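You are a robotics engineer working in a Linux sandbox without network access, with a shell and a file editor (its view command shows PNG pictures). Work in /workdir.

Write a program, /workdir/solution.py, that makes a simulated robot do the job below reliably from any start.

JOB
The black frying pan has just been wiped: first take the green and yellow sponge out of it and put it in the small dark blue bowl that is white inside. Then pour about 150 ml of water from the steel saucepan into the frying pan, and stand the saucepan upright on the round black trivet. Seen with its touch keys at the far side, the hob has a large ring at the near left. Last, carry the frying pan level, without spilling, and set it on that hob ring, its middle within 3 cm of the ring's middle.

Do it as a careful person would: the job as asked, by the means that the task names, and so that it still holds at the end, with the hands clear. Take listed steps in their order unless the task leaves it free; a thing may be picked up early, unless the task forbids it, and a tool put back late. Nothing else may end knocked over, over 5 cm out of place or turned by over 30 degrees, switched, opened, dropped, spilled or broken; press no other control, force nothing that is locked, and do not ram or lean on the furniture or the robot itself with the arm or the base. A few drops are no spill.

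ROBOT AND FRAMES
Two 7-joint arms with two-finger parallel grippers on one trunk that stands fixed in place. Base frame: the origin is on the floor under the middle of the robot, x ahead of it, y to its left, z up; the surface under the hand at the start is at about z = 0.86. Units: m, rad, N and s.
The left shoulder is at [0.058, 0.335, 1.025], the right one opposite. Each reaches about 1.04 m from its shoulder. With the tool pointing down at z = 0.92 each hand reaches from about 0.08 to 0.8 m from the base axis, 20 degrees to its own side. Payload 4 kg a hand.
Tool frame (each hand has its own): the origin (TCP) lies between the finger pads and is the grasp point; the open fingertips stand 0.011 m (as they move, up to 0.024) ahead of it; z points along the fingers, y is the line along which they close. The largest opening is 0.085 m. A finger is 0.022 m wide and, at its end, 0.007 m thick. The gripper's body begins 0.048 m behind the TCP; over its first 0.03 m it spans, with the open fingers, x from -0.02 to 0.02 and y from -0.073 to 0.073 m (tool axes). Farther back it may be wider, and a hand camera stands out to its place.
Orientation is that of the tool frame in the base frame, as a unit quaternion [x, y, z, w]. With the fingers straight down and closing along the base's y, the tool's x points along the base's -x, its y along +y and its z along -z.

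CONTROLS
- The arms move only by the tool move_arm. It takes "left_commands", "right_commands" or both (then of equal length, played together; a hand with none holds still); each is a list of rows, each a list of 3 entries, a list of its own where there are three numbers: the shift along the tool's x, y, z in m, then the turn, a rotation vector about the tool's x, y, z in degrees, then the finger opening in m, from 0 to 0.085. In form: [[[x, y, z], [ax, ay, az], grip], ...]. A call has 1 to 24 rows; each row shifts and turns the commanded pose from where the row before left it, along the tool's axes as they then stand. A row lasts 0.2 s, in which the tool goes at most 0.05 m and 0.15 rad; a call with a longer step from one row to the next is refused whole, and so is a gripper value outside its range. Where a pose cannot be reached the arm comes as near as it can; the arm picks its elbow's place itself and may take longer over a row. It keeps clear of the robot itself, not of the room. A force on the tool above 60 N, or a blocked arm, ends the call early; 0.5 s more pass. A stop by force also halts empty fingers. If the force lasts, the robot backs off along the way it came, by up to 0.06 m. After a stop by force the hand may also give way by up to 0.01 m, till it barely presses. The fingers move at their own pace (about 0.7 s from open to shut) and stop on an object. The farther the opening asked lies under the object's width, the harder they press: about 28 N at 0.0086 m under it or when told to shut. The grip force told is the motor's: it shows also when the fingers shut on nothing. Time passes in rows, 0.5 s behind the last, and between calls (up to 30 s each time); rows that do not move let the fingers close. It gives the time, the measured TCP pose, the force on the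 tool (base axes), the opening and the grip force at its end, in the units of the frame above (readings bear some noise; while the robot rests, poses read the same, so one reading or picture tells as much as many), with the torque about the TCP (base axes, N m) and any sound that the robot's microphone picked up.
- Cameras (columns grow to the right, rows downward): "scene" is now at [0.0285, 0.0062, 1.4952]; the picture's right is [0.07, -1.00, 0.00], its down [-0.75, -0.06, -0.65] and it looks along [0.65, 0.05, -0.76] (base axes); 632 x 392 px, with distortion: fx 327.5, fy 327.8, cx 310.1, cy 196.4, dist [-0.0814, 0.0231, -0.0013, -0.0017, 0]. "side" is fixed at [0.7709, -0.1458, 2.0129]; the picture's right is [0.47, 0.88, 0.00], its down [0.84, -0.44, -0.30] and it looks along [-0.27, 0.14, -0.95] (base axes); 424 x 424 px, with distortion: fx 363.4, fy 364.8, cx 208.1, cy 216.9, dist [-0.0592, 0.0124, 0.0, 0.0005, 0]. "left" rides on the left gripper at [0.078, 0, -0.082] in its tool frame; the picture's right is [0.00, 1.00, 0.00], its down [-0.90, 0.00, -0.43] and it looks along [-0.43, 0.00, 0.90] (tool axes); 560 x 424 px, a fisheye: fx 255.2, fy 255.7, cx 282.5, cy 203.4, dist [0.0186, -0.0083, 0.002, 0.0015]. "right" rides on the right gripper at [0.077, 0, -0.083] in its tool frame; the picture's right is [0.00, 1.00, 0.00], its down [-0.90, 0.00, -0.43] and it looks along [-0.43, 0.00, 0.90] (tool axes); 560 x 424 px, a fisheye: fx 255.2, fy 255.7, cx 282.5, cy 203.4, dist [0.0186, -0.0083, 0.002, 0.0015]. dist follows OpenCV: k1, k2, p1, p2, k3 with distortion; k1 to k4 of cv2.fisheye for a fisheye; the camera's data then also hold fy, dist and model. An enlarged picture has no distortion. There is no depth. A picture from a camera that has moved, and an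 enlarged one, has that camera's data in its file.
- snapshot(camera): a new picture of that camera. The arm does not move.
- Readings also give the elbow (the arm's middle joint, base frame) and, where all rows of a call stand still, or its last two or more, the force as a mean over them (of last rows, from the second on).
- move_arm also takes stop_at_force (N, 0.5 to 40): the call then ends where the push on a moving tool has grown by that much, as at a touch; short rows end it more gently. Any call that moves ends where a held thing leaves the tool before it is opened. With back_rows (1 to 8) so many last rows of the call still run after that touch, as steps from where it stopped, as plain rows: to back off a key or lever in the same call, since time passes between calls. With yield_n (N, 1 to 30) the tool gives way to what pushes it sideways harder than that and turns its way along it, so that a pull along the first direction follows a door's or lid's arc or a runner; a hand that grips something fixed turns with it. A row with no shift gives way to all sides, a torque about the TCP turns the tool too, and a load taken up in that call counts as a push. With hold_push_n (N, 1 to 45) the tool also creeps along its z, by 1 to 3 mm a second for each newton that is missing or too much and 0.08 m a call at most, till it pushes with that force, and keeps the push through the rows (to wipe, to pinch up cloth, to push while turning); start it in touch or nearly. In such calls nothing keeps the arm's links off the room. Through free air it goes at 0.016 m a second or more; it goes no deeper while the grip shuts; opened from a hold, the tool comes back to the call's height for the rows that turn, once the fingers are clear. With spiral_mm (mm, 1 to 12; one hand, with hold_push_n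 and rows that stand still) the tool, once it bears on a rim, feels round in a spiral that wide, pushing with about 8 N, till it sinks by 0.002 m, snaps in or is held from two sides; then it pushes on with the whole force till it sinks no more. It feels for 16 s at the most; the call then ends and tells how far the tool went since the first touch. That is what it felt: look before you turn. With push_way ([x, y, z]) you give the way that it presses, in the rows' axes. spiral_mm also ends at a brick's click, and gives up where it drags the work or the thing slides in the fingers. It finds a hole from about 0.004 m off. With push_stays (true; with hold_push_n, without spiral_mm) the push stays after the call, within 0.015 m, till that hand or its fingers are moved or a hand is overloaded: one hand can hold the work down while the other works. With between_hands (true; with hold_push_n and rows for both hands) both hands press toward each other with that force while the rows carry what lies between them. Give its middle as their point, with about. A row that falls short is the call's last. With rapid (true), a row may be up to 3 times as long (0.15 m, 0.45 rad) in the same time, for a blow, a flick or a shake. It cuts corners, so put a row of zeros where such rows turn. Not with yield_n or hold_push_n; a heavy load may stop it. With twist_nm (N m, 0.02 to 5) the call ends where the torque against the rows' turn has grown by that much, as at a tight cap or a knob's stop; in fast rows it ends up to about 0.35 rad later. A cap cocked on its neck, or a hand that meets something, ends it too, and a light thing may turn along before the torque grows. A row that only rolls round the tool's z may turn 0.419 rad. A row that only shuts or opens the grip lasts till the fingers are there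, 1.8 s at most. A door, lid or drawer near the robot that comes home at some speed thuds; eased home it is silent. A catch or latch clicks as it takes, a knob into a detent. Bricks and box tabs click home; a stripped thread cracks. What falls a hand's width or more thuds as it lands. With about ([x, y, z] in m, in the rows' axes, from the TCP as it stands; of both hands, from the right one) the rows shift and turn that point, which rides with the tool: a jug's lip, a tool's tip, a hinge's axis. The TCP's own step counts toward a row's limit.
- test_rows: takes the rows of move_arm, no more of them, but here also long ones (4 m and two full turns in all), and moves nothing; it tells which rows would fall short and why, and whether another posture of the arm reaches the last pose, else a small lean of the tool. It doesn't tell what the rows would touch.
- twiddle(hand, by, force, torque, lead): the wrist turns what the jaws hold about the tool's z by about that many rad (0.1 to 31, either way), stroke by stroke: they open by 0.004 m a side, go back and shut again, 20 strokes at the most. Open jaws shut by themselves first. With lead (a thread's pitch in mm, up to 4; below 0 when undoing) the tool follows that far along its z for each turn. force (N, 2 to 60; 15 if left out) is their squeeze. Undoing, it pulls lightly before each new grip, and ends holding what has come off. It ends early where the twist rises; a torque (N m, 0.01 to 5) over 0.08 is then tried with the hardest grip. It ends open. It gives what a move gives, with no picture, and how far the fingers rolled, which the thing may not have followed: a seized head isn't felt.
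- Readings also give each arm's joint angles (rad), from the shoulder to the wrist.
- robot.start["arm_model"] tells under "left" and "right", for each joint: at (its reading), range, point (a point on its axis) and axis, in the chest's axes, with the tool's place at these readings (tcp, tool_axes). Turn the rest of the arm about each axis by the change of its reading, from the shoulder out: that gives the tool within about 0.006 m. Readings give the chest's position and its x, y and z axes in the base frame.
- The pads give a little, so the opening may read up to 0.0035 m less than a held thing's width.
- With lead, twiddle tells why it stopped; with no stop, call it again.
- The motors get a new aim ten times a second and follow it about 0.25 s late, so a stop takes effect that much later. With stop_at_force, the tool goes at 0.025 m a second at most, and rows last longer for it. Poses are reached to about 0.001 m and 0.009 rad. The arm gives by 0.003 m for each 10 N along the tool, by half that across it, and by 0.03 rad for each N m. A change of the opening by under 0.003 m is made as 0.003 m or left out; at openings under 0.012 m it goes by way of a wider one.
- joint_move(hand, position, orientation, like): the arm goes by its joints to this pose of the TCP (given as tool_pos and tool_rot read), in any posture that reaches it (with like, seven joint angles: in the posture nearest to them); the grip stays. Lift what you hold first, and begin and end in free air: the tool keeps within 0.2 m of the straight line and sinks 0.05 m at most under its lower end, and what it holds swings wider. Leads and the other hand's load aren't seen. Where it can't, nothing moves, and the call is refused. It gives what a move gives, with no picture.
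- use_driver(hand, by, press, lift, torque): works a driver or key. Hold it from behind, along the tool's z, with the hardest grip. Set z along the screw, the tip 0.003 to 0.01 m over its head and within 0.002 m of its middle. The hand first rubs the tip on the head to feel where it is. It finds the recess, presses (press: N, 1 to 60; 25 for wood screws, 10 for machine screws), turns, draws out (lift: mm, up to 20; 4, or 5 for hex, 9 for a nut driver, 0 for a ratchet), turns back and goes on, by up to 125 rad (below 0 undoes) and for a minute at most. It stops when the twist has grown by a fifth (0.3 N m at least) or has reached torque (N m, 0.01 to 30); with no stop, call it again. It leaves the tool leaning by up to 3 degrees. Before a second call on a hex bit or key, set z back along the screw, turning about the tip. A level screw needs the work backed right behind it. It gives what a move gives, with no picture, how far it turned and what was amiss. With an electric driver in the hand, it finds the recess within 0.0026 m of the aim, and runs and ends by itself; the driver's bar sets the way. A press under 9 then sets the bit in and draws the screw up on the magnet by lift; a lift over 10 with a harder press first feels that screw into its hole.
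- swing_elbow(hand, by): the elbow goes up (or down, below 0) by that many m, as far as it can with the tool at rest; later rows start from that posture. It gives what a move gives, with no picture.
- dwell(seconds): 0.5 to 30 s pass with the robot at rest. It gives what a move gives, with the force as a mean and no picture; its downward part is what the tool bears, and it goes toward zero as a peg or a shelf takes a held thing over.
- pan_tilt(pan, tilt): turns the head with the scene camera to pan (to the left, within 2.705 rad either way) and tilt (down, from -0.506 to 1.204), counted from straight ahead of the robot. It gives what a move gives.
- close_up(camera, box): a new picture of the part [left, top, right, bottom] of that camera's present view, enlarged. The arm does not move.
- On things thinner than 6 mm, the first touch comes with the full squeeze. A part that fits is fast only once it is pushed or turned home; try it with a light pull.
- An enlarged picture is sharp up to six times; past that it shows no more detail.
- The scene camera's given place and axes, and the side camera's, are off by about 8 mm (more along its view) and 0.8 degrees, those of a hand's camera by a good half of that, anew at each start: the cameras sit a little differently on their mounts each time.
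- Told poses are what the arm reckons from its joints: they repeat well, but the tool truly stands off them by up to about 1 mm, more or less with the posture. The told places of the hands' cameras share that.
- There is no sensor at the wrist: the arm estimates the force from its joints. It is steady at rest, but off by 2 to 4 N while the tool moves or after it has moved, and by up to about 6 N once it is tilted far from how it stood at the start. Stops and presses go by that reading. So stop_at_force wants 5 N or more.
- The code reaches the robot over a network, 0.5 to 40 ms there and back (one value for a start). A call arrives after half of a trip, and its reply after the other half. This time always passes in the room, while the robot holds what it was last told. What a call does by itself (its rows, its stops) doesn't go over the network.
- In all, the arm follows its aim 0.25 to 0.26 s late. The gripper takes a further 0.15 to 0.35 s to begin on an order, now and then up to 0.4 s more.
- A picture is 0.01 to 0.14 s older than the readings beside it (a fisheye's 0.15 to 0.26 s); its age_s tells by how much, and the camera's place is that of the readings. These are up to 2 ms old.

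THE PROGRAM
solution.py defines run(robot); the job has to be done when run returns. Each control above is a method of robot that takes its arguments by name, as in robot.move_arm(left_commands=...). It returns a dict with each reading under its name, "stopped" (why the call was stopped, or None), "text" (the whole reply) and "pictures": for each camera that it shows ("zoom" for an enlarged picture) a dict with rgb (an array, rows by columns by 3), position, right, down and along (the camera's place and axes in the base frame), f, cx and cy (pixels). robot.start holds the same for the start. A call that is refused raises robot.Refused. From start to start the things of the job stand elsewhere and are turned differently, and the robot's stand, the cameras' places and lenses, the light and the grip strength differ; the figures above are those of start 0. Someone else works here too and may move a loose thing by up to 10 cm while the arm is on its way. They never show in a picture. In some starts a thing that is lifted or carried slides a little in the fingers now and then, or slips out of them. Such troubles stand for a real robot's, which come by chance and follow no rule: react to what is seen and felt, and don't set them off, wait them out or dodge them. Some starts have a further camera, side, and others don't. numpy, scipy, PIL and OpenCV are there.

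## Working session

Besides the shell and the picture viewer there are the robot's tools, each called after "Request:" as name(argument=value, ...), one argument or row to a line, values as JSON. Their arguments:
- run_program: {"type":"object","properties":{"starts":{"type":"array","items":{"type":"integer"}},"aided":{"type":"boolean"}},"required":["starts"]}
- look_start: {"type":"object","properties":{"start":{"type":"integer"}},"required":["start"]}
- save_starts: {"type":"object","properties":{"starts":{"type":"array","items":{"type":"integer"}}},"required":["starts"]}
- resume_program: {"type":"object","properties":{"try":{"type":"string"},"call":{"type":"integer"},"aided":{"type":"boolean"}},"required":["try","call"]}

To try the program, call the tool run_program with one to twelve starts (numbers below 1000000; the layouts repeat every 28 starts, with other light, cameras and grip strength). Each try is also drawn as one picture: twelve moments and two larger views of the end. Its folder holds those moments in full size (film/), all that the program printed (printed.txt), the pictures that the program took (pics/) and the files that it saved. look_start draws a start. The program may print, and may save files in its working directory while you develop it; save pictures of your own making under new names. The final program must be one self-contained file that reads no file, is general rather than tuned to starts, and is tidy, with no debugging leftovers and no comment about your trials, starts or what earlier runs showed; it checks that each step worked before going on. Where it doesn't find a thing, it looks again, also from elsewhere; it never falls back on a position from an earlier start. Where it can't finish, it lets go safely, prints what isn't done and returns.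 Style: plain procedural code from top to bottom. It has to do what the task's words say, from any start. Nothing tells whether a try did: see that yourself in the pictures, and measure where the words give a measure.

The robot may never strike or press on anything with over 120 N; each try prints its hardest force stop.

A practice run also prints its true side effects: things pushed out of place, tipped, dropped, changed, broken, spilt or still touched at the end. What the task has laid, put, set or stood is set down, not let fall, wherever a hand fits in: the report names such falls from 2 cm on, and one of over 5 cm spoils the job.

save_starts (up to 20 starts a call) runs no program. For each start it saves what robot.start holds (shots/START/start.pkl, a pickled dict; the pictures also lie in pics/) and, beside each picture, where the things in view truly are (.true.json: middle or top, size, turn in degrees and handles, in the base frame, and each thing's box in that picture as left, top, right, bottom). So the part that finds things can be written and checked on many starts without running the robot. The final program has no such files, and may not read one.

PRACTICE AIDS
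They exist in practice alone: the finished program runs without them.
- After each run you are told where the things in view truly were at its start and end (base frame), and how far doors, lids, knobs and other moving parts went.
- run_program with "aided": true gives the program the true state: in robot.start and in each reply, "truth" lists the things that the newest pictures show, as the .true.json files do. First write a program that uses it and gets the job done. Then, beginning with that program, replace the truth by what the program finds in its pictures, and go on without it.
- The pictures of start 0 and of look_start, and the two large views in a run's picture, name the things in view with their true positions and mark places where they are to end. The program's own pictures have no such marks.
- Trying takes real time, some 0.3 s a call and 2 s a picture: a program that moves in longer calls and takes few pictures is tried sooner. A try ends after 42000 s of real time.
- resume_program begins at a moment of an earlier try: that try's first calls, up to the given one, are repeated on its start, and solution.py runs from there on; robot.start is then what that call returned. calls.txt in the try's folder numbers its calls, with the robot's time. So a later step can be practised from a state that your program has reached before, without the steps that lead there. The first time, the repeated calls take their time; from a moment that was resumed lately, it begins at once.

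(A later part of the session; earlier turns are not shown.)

View /workdir/dev/m.png

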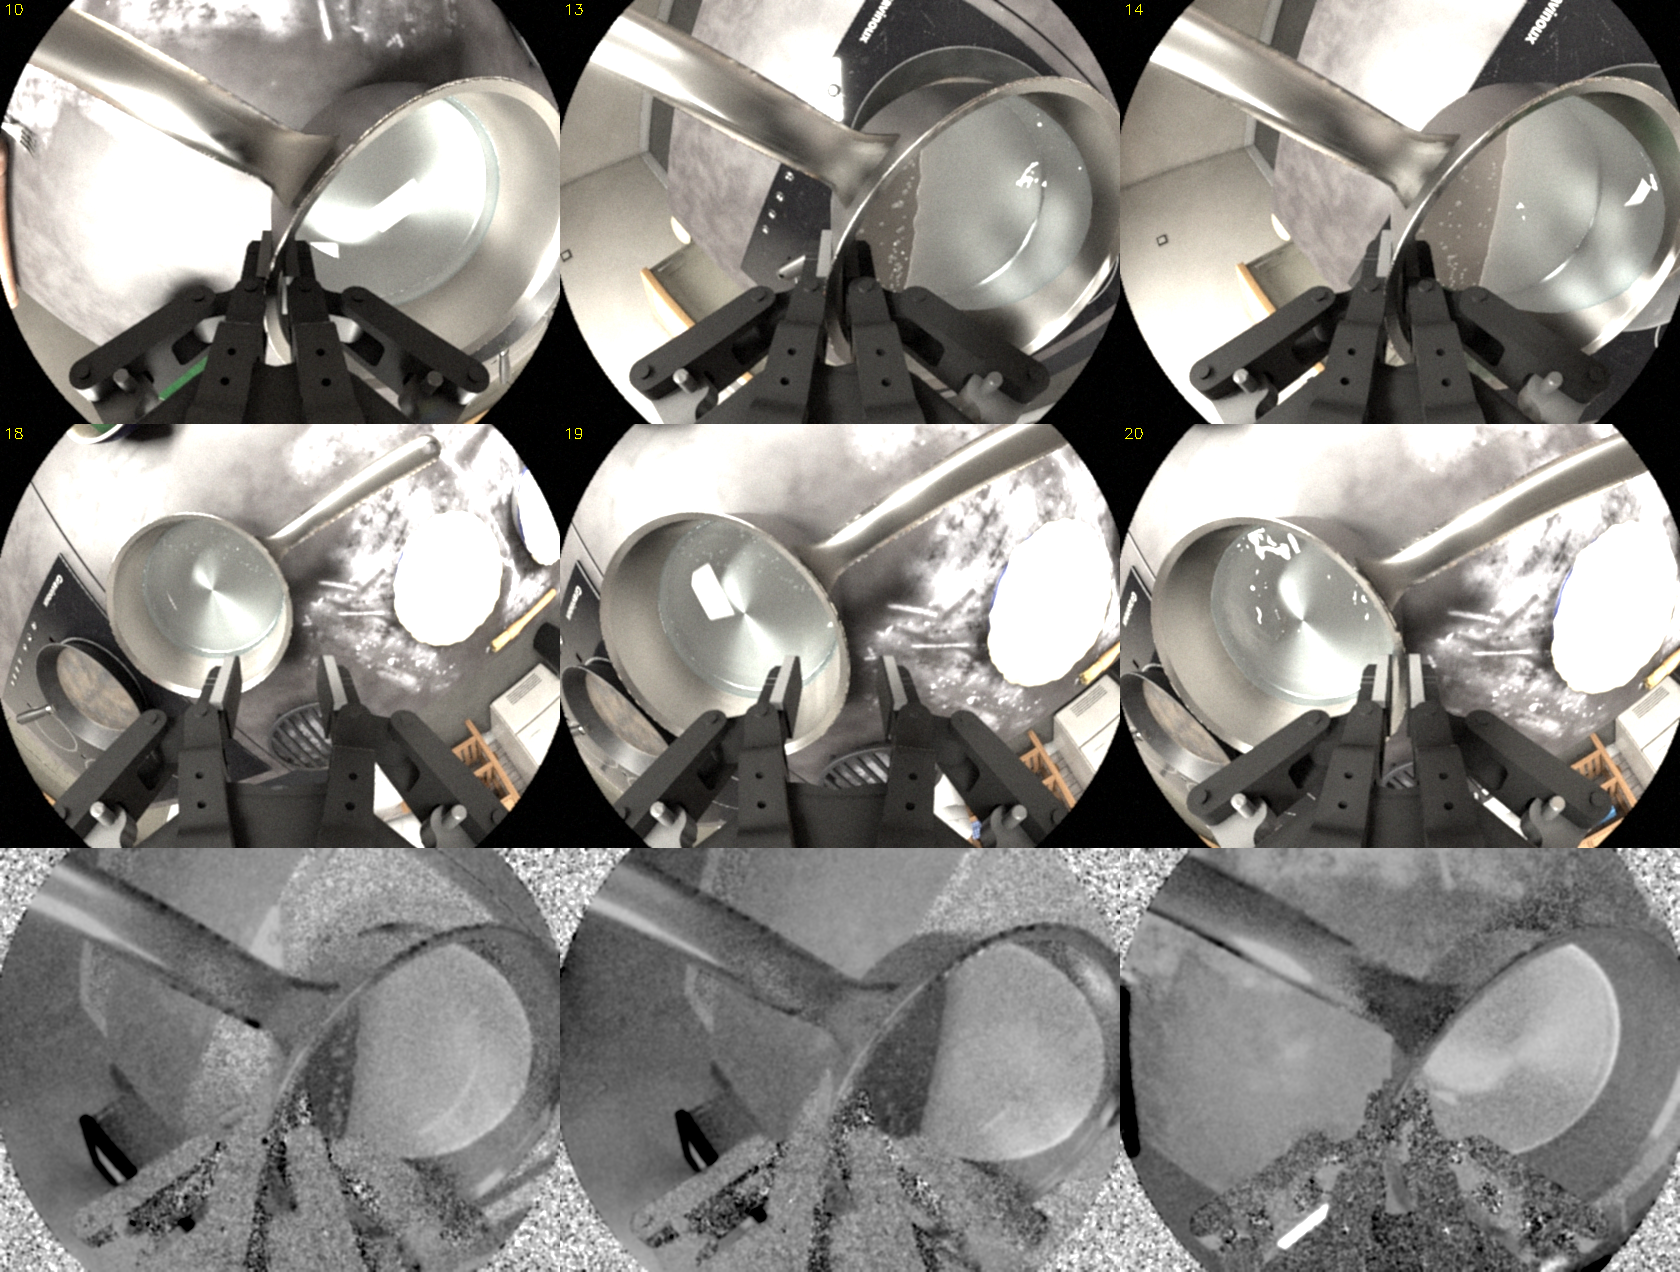

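```bash
cd /workdir/dev; ls; wc -l p*.py hook.py; cat p1_base.py p2_find.py
```

```text
build.sh
e1.py
e2.py
e3.py
e4.py
e5.py
e6.py
e7.py
e8.py
geo.py
hook.py
k1.py
k2.py
kin.py
lib0.py
lib1.py
m.png
m2.png
main.py
mont.py
ov0.png
ov12.png
ov18.png
ov24.png
ov30.png
ov36.png
ov6.png
overview.py
overview.txt
p1_base.py
p2_find.py
p3_held.py
p4_arm.py
p5_job.py
survey.py
t1.py
t2.py
t3.py
t4.py
t5.py
t6.py
t7.py
t8.py
table.py
tq.py
util.py
  149 p1_base.py
   82 p2_find.py
   93 p3_held.py
  182 p4_arm.py
  398 p5_job.py
   64 hook.py
  968 total
"""Put the sponge in the bowl, pour 150 ml from the saucepan into the frying pan,
stand the saucepan on the trivet and set the frying pan on the hob's near left ring.

Poses are 4 x 4 matrices in the base frame; angles are in degrees unless said otherwise.
"""
from itertools import product
from types import SimpleNamespace

import cv2
import numpy as np
from scipy.spatial.transform import Rotation

UP = np.array([0.0, 0.0, 1.0])
HANDS = ("left", "right")
COUNTER, HOB, TRIVET_TOP = 0.860, 0.866, 0.878
POUR_ML = 150
POUR_RATE = 0.2  # degrees a second; a faster stream splashes

# Round things: the height they stand on, and their circular edges as (radius, height above that), the rim first.
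FOOT = {"ring": HOB, "frying pan": HOB, "saucepan": COUNTER, "bowl": COUNTER, "trivet": COUNTER}
EDGES = {"ring": [(0.089, 0.0)],
         "frying pan": [(0.118, 0.041), (0.095, 0.005)],
         "saucepan": [(0.088, 0.089), (0.0835, 0.083)],
         "bowl": [(0.0545, 0.060)],
         "trivet": [(0.089, 0.017), (0.079, 0.017)]}
# A vessel's edges as the hand that holds it sees them: the rim, inner edges, and the outer corner of the base.
HELD_EDGES = {"frying pan": [(0.118, 0.041), (0.095, 0.005), (0.098, 0.002)],
              "saucepan": [(0.088, 0.089), (0.0835, 0.083), (0.080, 0.005), (0.0855, 0.005)]}
# The ends of each handle's middle line, as (radius, height).
HANDLE = {"frying pan": [(0.135, 0.043), (0.265, 0.066)], "saucepan": [(0.105, 0.075), (0.25, 0.093)]}
# The least scores for a thing sought anywhere, and for one sought near its last place.
CLEARLY = {"ring": 0.55, "frying pan": 0.55, "saucepan": 0.45, "bowl": 0.62, "trivet": 0.33, "sponge": 0}
PARTLY = {"ring": 0.4, "frying pan": 0.3, "saucepan": 0.25, "bowl": 0.4, "trivet": 0.3, "sponge": 0}
POT_RADIUS, POT_FLOOR = 0.0835, 0.0035  # the saucepan's inside
SPONGE_HEIGHT = 0.030

WRIST, REACH = 0.3095, 0.731  # from the wrist to the TCP; from the shoulder to the wrist at most
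PARKED = np.array([-0.95, 0.25, 0.0, 1.2, 0.0, 1.45, 0.0])
HOVER = 1.06  # the TCP's height for a look from above
# The gripper as balls in the tool frame: x, y, z, radius.
GRIPPER = np.array([[0, 0.03, 0.005, 0.015], [0, -0.03, 0.005, 0.015], [0, 0.05, -0.06, 0.025], [0, -0.05, -0.06, 0.025],
                    [0.078, 0, -0.095, 0.03], [0, 0, -0.11, 0.042], [0, 0, -0.17, 0.048], [0, 0, -0.24, 0.055],
                    [0, 0, -0.31, 0.065]])


# ---------------------------------------------------------------- geometry

def unit(v):
    return v / (np.linalg.norm(v, axis=-1, keepdims=True) + 1e-12)


def heading(angle):
    a = np.radians(angle)
    return np.stack([np.cos(a), np.sin(a), 0 * a], -1)


def azimuth(v):
    return np.degrees(np.arctan2(v[1], v[0]))


def apart(a, b):
    return np.hypot(a[0] - b[0], a[1] - b[1])


def shift(v):
    pose = np.eye(4)
    pose[:3, 3] = v
    return pose


def turn(axis, angle):
    pose = np.eye(4)
    pose[:3, :3] = Rotation.from_euler(axis, angle, degrees=True).as_matrix()
    return pose


def circle(radius, height, count=96):
    return radius * heading(np.linspace(0, 360, count, endpoint=False)) + height * UP


def disc(radius, height, count=200):
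    k = np.arange(count)
    return radius * np.sqrt((k[:, None] + 0.5) / count) * heading(137.5 * k) + height * UP


def maximise(score, start, spread, rounds=20):
    """Evolution strategy; score takes a batch of parameter rows."""
    random = np.random.default_rng(0)
    mean, covariance = np.array(start, float), np.diag(np.square(spread))
    for _ in range(rounds):
        trials = random.multivariate_normal(mean, covariance, 240)
        steps = trials[np.argsort(-score(trials))[:30]] - mean
        mean = mean + steps.mean(0)
        covariance = 0.4 * covariance + 0.6 * steps.T @ steps / len(steps)
    return mean


# ---------------------------------------------------------------- pictures

def project(cam, points):
    x, y, z = np.moveaxis((points - cam["position"]) @ np.array([cam["right"], cam["down"], cam["along"]]).T, -1, 0)
    d = cam.get("dist", np.zeros(5))
    if cam.get("model") == "fisheye":
        r = np.hypot(x, y) + 1e-9
        t = np.arctan2(r, z)
        k = t * np.polyval([d[3], d[2], d[1], d[0], 1], t * t) / r
        x, y = x * k, y * k
    else:
        x, y = x / np.maximum(z, 0.01), y / np.maximum(z, 0.01)
        r2 = np.minimum(x * x + y * y, 2.0)
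        k = np.polyval([d[4], d[1], d[0], 1], r2)
        x, y = (x * k + 2 * d[2] * x * y + d[3] * (r2 + 2 * x * x),
                y * k + 2 * d[3] * x * y + d[2] * (r2 + 2 * y * y))
    return np.stack([cam["f"] * x + cam["cx"], cam.get("fy", cam["f"]) * y + cam["cy"]], -1)


def sample(image, pixels):
    rows = pixels.reshape(-1, pixels.shape[-2], 2).astype(np.float32)
    parts = [cv2.remap(image, part, None, cv2.INTER_LINEAR) for part in np.array_split(rows, len(rows) // 30000 + 1)]
    return np.concatenate(parts).reshape(pixels.shape[:-1] + image.shape[2:])


def brightness(cam):
    return np.log(cam["rgb"].mean(2, dtype=np.float32) + 15)


def slopes(image, blur):
    return np.dstack(np.gradient(cv2.GaussianBlur(image, (0, 0), blur))[::-1])


def edge_field(cam, blur):
    """Edge direction as a double-angle vector, of length near 1 on clear edges and lines."""
    gx, gy = np.moveaxis(slopes(brightness(cam), blur), -1, 0)
    tensor = cv2.GaussianBlur(np.dstack([gx * gx - gy * gy, 2 * gx * gy, gx * gx + gy * gy]), (0, 0), blur)
    return tensor[..., :2] / (tensor[..., 2:] + (0.04 / blur) ** 2)


def normals(pixels):
    return unit(np.gradient(pixels, axis=-2))[..., ::-1] * [1, -1]


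def edge_match(cam, field, curves):
    """For each point of the curves, how well an edge in the picture runs along it (-1 to 1)."""
    pixels = project(cam, curves)
    nx, ny = np.moveaxis(normals(pixels), -1, 0)
    found = sample(field, pixels)
    return found[..., 0] * (nx * nx - ny * ny) + found[..., 1] * 2 * nx * ny


# ---------------------------------------------------------------- things that stand

def likeness(cam, field, name, spot):
    """How much the picture in and around a circle looks like the named thing (0 to 1)."""
    light = brightness(cam)
    radius, height = EDGES[name][0]

    def shade(points):
        return sample(light, project(cam, spot + points))

    inside = disc(0.78 * radius, height)
    bars = np.linalg.norm(sample(field, project(cam, spot + inside)).mean(0))
    if name == "ring":  # a thin bright line
        line = np.max([shade(circle(radius + d, 0)) for d in (-0.002, 0, 0.002)], 0)
        beside = np.maximum(shade(circle(radius - 0.009, 0)), shade(circle(radius + 0.009, 0)))
        measure = np.percentile(line - beside, 60) / 0.4
    elif name == "trivet":  # parallel bars
        measure = bars / 0.5
    elif name == "bowl":  # white inside, dark outside
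        measure = np.percentile(shade(inside), 70) - np.percentile(shade(circle(0.047, 0.025)), 15)
    elif name == "saucepan":  # plain grey, like the counter
        measure = min((0.8 - abs(np.median(shade(inside)) - np.median(light))) / 0.45, 1.4 - 1.6 * bars)
    else:
        measure = 1.0
    return float(np.clip(measure, 0, 1))


def round_things(cam, name, near, within, by_looks):
    """Places of the named round thing around the foot point near, as (score, foot point), the best first."""
    pixel = np.linalg.norm(near + EDGES[name][0][1] * UP - cam["position"]) / cam["f"]
    step = max(0.003, 1.3 * pixel)
    coarse, fine = edge_field(cam, 0.6 * step / pixel), edge_field(cam, max(0.8, 0.001 / pixel))

    def match(field, spots, count):
        each = [edge_match(cam, field, spots[..., None, :] + circle(r, h, count)).mean(-1) for r, h in EDGES[name]]
        return (np.mean(each, 0) + np.min(each, 0)) / 2

    ticks = np.arange(-within, within, step)
    grid = near + np.dstack(np.meshgrid(ticks, ticks, [0]))
    scores = np.array([match(coarse, row, 40) for row in grid], np.float32)
    peaks = scores == cv2.dilate(scores, np.ones((7, 7)))
    found = []
    for spot in grid[peaks][np.argsort(-scores[peaks])[:12]]:
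        spot = spot + maximise(lambda d: match(fine, spot + d, 64) - 0.02 * (d[:, 2] / (2 * pixel + 0.003)) ** 2,
                               np.zeros(3), [step, step, step], 8)
        score = match(fine, spot, 96) * (likeness(cam, fine, name, spot) if by_looks else 1)
        found.append((score, np.r_[spot[:2], near[2]]))
    return sorted(found, key=lambda item: -item[0])


def handle_scores(cam, name, spot):
    """Evidence for the handle at each whole degree of azimuth: both of its sides show as edges."""
    field = edge_field(cam, 1.0)
    radius, height = np.linspace(*HANDLE[name], 24).T
    along = heading(np.arange(360.0))[:, None]
    middle = spot + radius[:, None] * along + height[:, None] * UP
    across = unit(np.cross(along, middle - cam["position"]))
    sides = [np.max([edge_match(cam, field, middle + side * half * across) for half in (0.006, 0.009, 0.012)], 0)
             for side in (-1, 1)]
    return np.minimum(*sides).mean(1)


def sponge_colours(cam):
    red, green, blue = np.moveaxis(np.log(cv2.GaussianBlur(cam["rgb"], (3, 3), 0).astype(np.float32) + 8), -1, 0)
    return (green - red > 0.2) & (green - blue > 0.12), (green - blue > 0.5) & (red - green < 0.3)


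def sponge_in(cam, near, within):
    """The middle of the sponge's top, taken to be as high as near, and the azimuth of its long side; or None."""
    ticks = np.arange(-within, within, 0.002)
    grid = near + np.dstack(np.meshgrid(ticks, ticks, [0]))
    pixels = project(cam, grid)
    for mask in sponge_colours(cam):
        plan = cv2.morphologyEx(sample(mask.astype(np.uint8), pixels), cv2.MORPH_OPEN, np.ones((3, 3)))
        _, labels, stats, _ = cv2.connectedComponentsWithStats(plan)
        for label in 1 + np.argsort(-stats[1:, cv2.CC_STAT_AREA])[:3]:
            (x, y), sides, angle = cv2.minAreaRect(np.float32(grid[labels == label][:, :2] * 1000))
            if 55 < max(sides) < 130 and 35 < min(sides) < 90:
                return np.array([x / 1000, y / 1000, near[2]]), angle if sides[0] > sides[1] else angle + 90
    return None
```

```bash
cd /workdir/dev; cat p3_held.py p4_arm.py
```

```text
# ---------------------------------------------------------------- things in the hand

def in_sight(cam, tool, points):
    """Which points lie in the hand camera's picture and are not behind the shut fingers."""
    pixels = project(cam, points)
    inside = np.linalg.norm(pixels - [cam["cx"], cam["cy"]], axis=-1) < 1.1 * cam["f"]
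    inside &= (pixels > 3).all(-1) & (pixels < np.array(cam["rgb"].shape[1::-1]) - 4).all(-1)
    eye, points = (cam["position"] - tool[:3, 3]) @ tool[:3, :3], (points - tool[:3, 3]) @ tool[:3, :3]
    part = (0.013 - eye[0]) / (points[..., 0] - eye[0])
    _, y, z = np.moveaxis(eye + part[..., None] * (points - eye), -1, 0)
    behind = (part > 0) & (part < 1) & (z < 0.03) & (abs(y) < np.where(z < -0.008, 0.018 - 1.5 * z, 0.018))
    return inside & ~behind


def through_mouth(eye, points, name):
    """Which inner points are seen through the vessel's mouth; all in the vessel's frame."""
    radius, height = EDGES[name][0]
    crossing = points + (eye - points) * (height - points[..., 2:]) / (eye[2] - points[..., 2:])
    return np.linalg.norm(crossing[..., :2], axis=-1) < radius - 0.004


def vessel_pose(cam, tool, name, guess):
    """Fit the pose of the held vessel to the hand camera's picture; also gives the fit's score."""
    pinch = np.linalg.solve(guess, tool[:, 3])[:3]
    eye = (cam["position"] - guess[:3, 3]) @ guess[:3, :3]
    curves = np.array([circle(r, h, 128) for r, h in HELD_EDGES[name]])
    weights = in_sight(cam, tool, curves @ guess[:3, :3].T + guess[:3, 3])
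    weights[1:-1] &= through_mouth(eye, curves[1:-1], name)
    weights[-1] &= (curves[-1] * (eye - curves[-1]))[:, :2].sum(1) > 0
    weights = weights / weights.sum()
    spread = np.array([0.004, 0.004, 0.004, 0.05, 0.05])

    def placed(x):
        rotation = guess[:3, :3] @ Rotation.from_rotvec(x[:, 3:] @ np.eye(3)[:2]).as_matrix()
        return rotation, tool[:3, 3] + x[:, :3] - rotation @ pinch

    def match(x):
        rotation, origin = placed(x)
        points = curves @ rotation.transpose(0, 2, 1)[:, None] + origin[:, None, None]
        return (edge_match(cam, field, points) * weights).sum((1, 2))

    x = np.zeros(5)
    for blur in (3.0, 1.2):
        field = edge_field(cam, blur)
        x = maximise(lambda x: match(x) - 0.004 * ((x / spread) ** 2).sum(1), x, spread * blur / 3, 14)
    pose = np.eye(4)
    pose[:3, :3], pose[:3, 3] = (part[0] for part in placed(x[None]))
    return pose, match(x[None])[0]


def wedge_ml(depth, slope):
    """Water in the saucepan whose surface is depth above the floor's middle and tilted by slope."""
    x = (np.arange(400) / 200 - 0.9975) * POT_RADIUS
    return 1e6 * 2 * POT_RADIUS * np.mean(2 * np.sqrt(POT_RADIUS ** 2 - x * x) * np.maximum(depth - x * slope, 0))


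def brim_tilt(ml):
    """The tilt at which the saucepan begins to run over when it holds this much."""
    tilts = np.arange(80.0, 5.0, -1.0)
    radius, height = EDGES["saucepan"][0]
    brims = [wedge_ml(height - POT_FLOOR - radius * slope, slope) for slope in np.tan(np.radians(tilts))]
    return float(np.interp(ml, brims, tilts))


def water_in_pot(cam, tool, pot):
    """Fit the water's edge, where the picture turns blue-green, in the tilted saucepan: (ml, score)."""
    tint = np.log(cam["rgb"].astype(np.float32) + 8) @ np.float32([-1, 0.5, 0.5])
    field = slopes(tint, 1.6) * 40
    eye = (cam["position"] - pot[:3, 3]) @ pot[:3, :3]
    level = pot[2, :2] / pot[2, 2]

    def edge(x):
        depth, gradient = x[:, :1], level + x[:, 1:]
        slope, uphill = np.linalg.norm(gradient, axis=1)[:, None], azimuth(gradient.T)[:, None]
        end = np.degrees(np.arccos(np.clip(depth / slope / POT_RADIUS, -1, 1)))
        wall = POT_RADIUS * heading(uphill + end + (180 - end) * np.linspace(0, 2, 72))
        points = np.hstack([wall, np.linspace(wall[:, -1], wall[:, 0], 42, axis=1)[:, 1:-1]])
        points[..., 2] = POT_FLOOR + depth - (points[..., :2] * gradient[:, None]).sum(-1)
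        return points

    def match(x):
        inner = edge(x)
        points = inner @ pot[:3, :3].T + pot[:3, 3]
        pixels = project(cam, points)
        seen = through_mouth(eye, inner, "saucepan") & in_sight(cam, tool, points)
        return (np.tanh((sample(field, pixels) * normals(pixels)).sum(-1)) * seen).sum(1) / (seen.sum(1) + 10)

    depths = np.arange(-0.9 * POT_RADIUS * np.linalg.norm(level), 0.05, 0.0005)[:, None] * [1, 0, 0]
    x = maximise(lambda x: match(x) - 0.01 * ((x[:, 1:] / 0.025) ** 2).sum(1),
                 depths[match(depths).argmax()], [0.002, 0.025, 0.025], 14)
    return wedge_ml(x[0], np.linalg.norm(level + x[1:])), match(x[None])[0]


# ---------------------------------------------------------------- planning

def arm_model(start, hand):
    model = start["arm_model"][hand]
    origin, axes = np.array(start["chest position"]), np.array(start["chest axes"])
    tool = shift(np.array(model["tcp"]) @ axes + origin)
    tool[:3, :3] = Rotation.from_matrix((np.array(model["tool_axes"]) @ axes).T).as_matrix()
    points = np.array(model["point"]) @ axes + origin
    low, high = np.array(model["range"]).T
    return SimpleNamespace(at=np.array(model["at"]), low=low, high=high, points=points, shoulder=points[1],
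                           axes=unit(np.array(model["axis"]) @ axes), tool=tool)


def forward(arm, joints):
    """The tool's pose and the Jacobian."""
    turns = Rotation.from_rotvec(arm.axes * (joints - arm.at)[:, None]).as_matrix()
    link, points, axes = np.eye(4), np.empty((7, 3)), np.empty((7, 3))
    for i in range(7):
        points[i], axes[i] = link[:3, :3] @ arm.points[i] + link[:3, 3], link[:3, :3] @ arm.axes[i]
        link[:3, :3] = link[:3, :3] @ turns[i]
        link[:3, 3] = points[i] - link[:3, :3] @ arm.points[i]
    tool = link @ arm.tool
    return tool, np.vstack([np.cross(axes, tool[:3, 3] - points).T, axes.T])


def inverse(arm, joints, pose):
    """Joint angles for the pose, with the elbow up, and their least distance from a limit (rad; -1 if none)."""
    weights = np.array([1, 1, 1, 0.3, 0.3, 0.3])
    for _ in range(40):
        tool, jacobian = forward(arm, joints)
        error = weights * np.r_[pose[:3, 3] - tool[:3, 3], Rotation.from_matrix(pose[:3, :3] @ tool[:3, :3].T).as_rotvec()]
        jacobian = weights[:, None] * jacobian
        pseudo = jacobian.T @ np.linalg.inv(jacobian @ jacobian.T + 1e-4 * np.eye(6))
        wish = -0.5 * joints[2] * np.eye(7)[2]
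        step = pseudo @ (error - jacobian @ wish) + wish
        if abs(step).max() < 0.01 and np.linalg.norm(error) < 0.001:
            return joints, min((joints - arm.low).min(), (arm.high - joints).min())
        joints = np.clip(joints + step * min(1, 0.4 / abs(step).max()), arm.low, arm.high)
    return joints, -1.0


def wrist_offset(arm, pose):
    return pose[:3, 3] - WRIST * pose[:3, 2] - arm.shoulder


def pulled_in(arm, pose):
    """The pose, drawn level toward the shoulder as far as easy reach needs."""
    offset = wrist_offset(arm, pose)
    excess = np.hypot(*offset[:2]) - np.sqrt((REACH - 0.025) ** 2 - offset[2] ** 2)
    return shift(-max(excess, 0) * heading(azimuth(offset))) @ pose


def hovering(arm, pose):
    return pulled_in(arm, shift((HOVER - pose[2, 3]) * UP) @ pose)


def between(a, b, part):
    pose = shift(a[:3, 3] + part * (b[:3, 3] - a[:3, 3]))
    swing = Rotation.from_matrix(a[:3, :3].T @ b[:3, :3]).as_rotvec()
    pose[:3, :3] = a[:3, :3] @ Rotation.from_rotvec(part * swing).as_matrix()
    return pose


def separation(a, b):
    return np.linalg.norm(a[:3, 3] - b[:3, 3]), np.degrees(Rotation.from_matrix(a[:3, :3].T @ b[:3, :3]).magnitude())


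def joint_room(arm, path, joints=None):
    """The least room to a joint limit along the path, and the posture to begin it in."""
    if max(np.linalg.norm(wrist_offset(arm, pose)) for pose in path) > REACH:
        return -1.0, None
    seeds = [np.array([0, 0.6, 0, 1.35, 0, 1.2, roll]) for roll in (-1.6, 1.6)] if joints is None else [np.array(joints)]
    first, room = max((inverse(arm, seed, path[0]) for seed in seeds), key=lambda found: found[1])
    joints = first
    for a, b in zip(path, path[1:]):
        for part in (0.5, 1.0):
            if room > 0:
                joints, here = inverse(arm, joints, between(a, b, part))
                room = min(room, here)
    return room, first


def crowding(bot, poses, names):
    """A cost that grows as the gripper, at these poses, comes near the named things."""
    posts = []
    for name in names:
        posts.append([*bot.place[name], *EDGES[name][0]])
        if name in HANDLE:
            posts += [[*bot.place[name] + r * heading(bot.facing[name]), 0.015, h + 0.008]
                      for r, h in np.linspace(*HANDLE[name], 6)]
    posts, poses = np.array(posts), np.array(poses)
    balls = GRIPPER[:, :3] @ poses[:, :3, :3].transpose(0, 2, 1) + poses[:, None, :3, 3]
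    offsets = balls[:, :, None] - posts[:, :3]
    outside = np.maximum([np.linalg.norm(offsets[..., :2], axis=-1) - posts[:, 3], offsets[..., 2] - posts[:, 4]], 0)
    gap = (np.linalg.norm(outside, axis=0) - GRIPPER[:, 3:]).min()
    return 100 * max(0, 0.025 - gap)


def choose(bot, route, choices, from_here=False):
    """Of the plans that route makes from the choices, the cheapest that leaves the joints room; or None."""
    best, best_cost = None, np.inf
    for plan, choice in sorted(((route(bot, *choice), choice) for choice in choices), key=lambda pair: pair[0].cost):
        if plan.cost >= best_cost:
            break
        joints = bot.now[plan.hand + "_joint angles"] if from_here else None
        room, plan.joints = joint_room(bot.arm[plan.hand], plan.path, joints)
        cost = plan.cost + 3 * max(0, 0.6 - room)
        if room > 0.2 and cost < best_cost:
            best, best_cost, plan.choice = plan, cost, choice
    return best


# ---------------------------------------------------------------- moving

def tool_pose(bot, hand):
    pose = shift(bot.now[hand + "_tool_pos"])
    pose[:3, :3] = Rotation.from_quat(bot.now[hand + "_tool_rot"]).as_matrix()
    return pose


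def play(bot, hand, poses, **options):
    """One call through the poses; gives why it stopped, or None."""
    rows = []
    for pose in poses:
        step = np.linalg.solve(bot.aim[hand], pose)
        swing = Rotation.from_matrix(step[:3, :3]).as_rotvec(degrees=True)
        rows.append([step[:3, 3].tolist(), swing.tolist(), bot.grip[hand]])
        bot.aim[hand] = pose
    bot.now = bot.robot.move_arm(**{hand + "_commands": rows}, **options)
    distance, angle = separation(tool_pose(bot, hand), bot.aim[hand])
    stopped = bot.now["stopped"] or ("the arm fell short" if distance > 0.012 or angle > 5 else None)
    if stopped:
        bot.aim[hand] = tool_pose(bot, hand)
    return stopped


def move(bot, hand, goal, speed=0.12, hold=np.eye(4)):
    """Ease to the goal in a straight line; with hold (the tool's pose in a load's frame) it is the load's goal."""
    start = bot.aim[hand] @ np.linalg.inv(hold)
    distance, angle = separation(start, goal)
    rows = 7.5 * max(distance / speed, angle / min(40, 350 * speed), 0.7)
    legs = int(np.ceil(rows / 24))
    ease = np.linspace(0, 1, int(np.ceil(rows / legs)) + 1)[1:]
    for leg in range(legs):
        stopped = play(bot, hand, [between(start, goal, (leg + s * s * (3 - 2 * s)) / legs) @ hold for s in ease])
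        if stopped:
            raise RuntimeError(stopped)


def feel_to(bot, hand, goal, force):
    """Creep to the goal; tells whether a touch ended it."""
    start = bot.aim[hand]
    parts = np.linspace(0, 1, int(np.clip(separation(start, goal)[0] / 0.004, 3, 24)) + 1)[1:]
    return play(bot, hand, [between(start, goal, part) for part in parts], stop_at_force=force) is not None


def set_grip(bot, hand, opening):
    bot.grip[hand] = opening
    play(bot, hand, [bot.aim[hand]] * 3)


def swing_to(bot, hand, pose, joints):
    bot.now = bot.robot.joint_move(hand=hand, position=pose[:3, 3].tolist(), like=joints.tolist(),
                                   orientation=Rotation.from_matrix(pose[:3, :3]).as_quat().tolist())
    bot.aim[hand] = tool_pose(bot, hand)
    if separation(bot.aim[hand], pose)[0] > 0.02:
        raise RuntimeError("the %s arm did not arrive" % hand)


def park(bot, hand):
    """Take the empty hand up and out to its side, out of the head camera's view."""
    pose = forward(bot.arm[hand], PARKED)[0]
    if separation(bot.aim[hand], pose)[0] > 0.02:
        if bot.aim[hand][2, 3] < HOVER - 0.01:
            move(bot, hand, hovering(bot.arm[hand], bot.aim[hand]))
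        swing_to(bot, hand, pose, PARKED)


def picture(bot, camera):
    return bot.robot.snapshot(camera=camera)["pictures"][camera]
```

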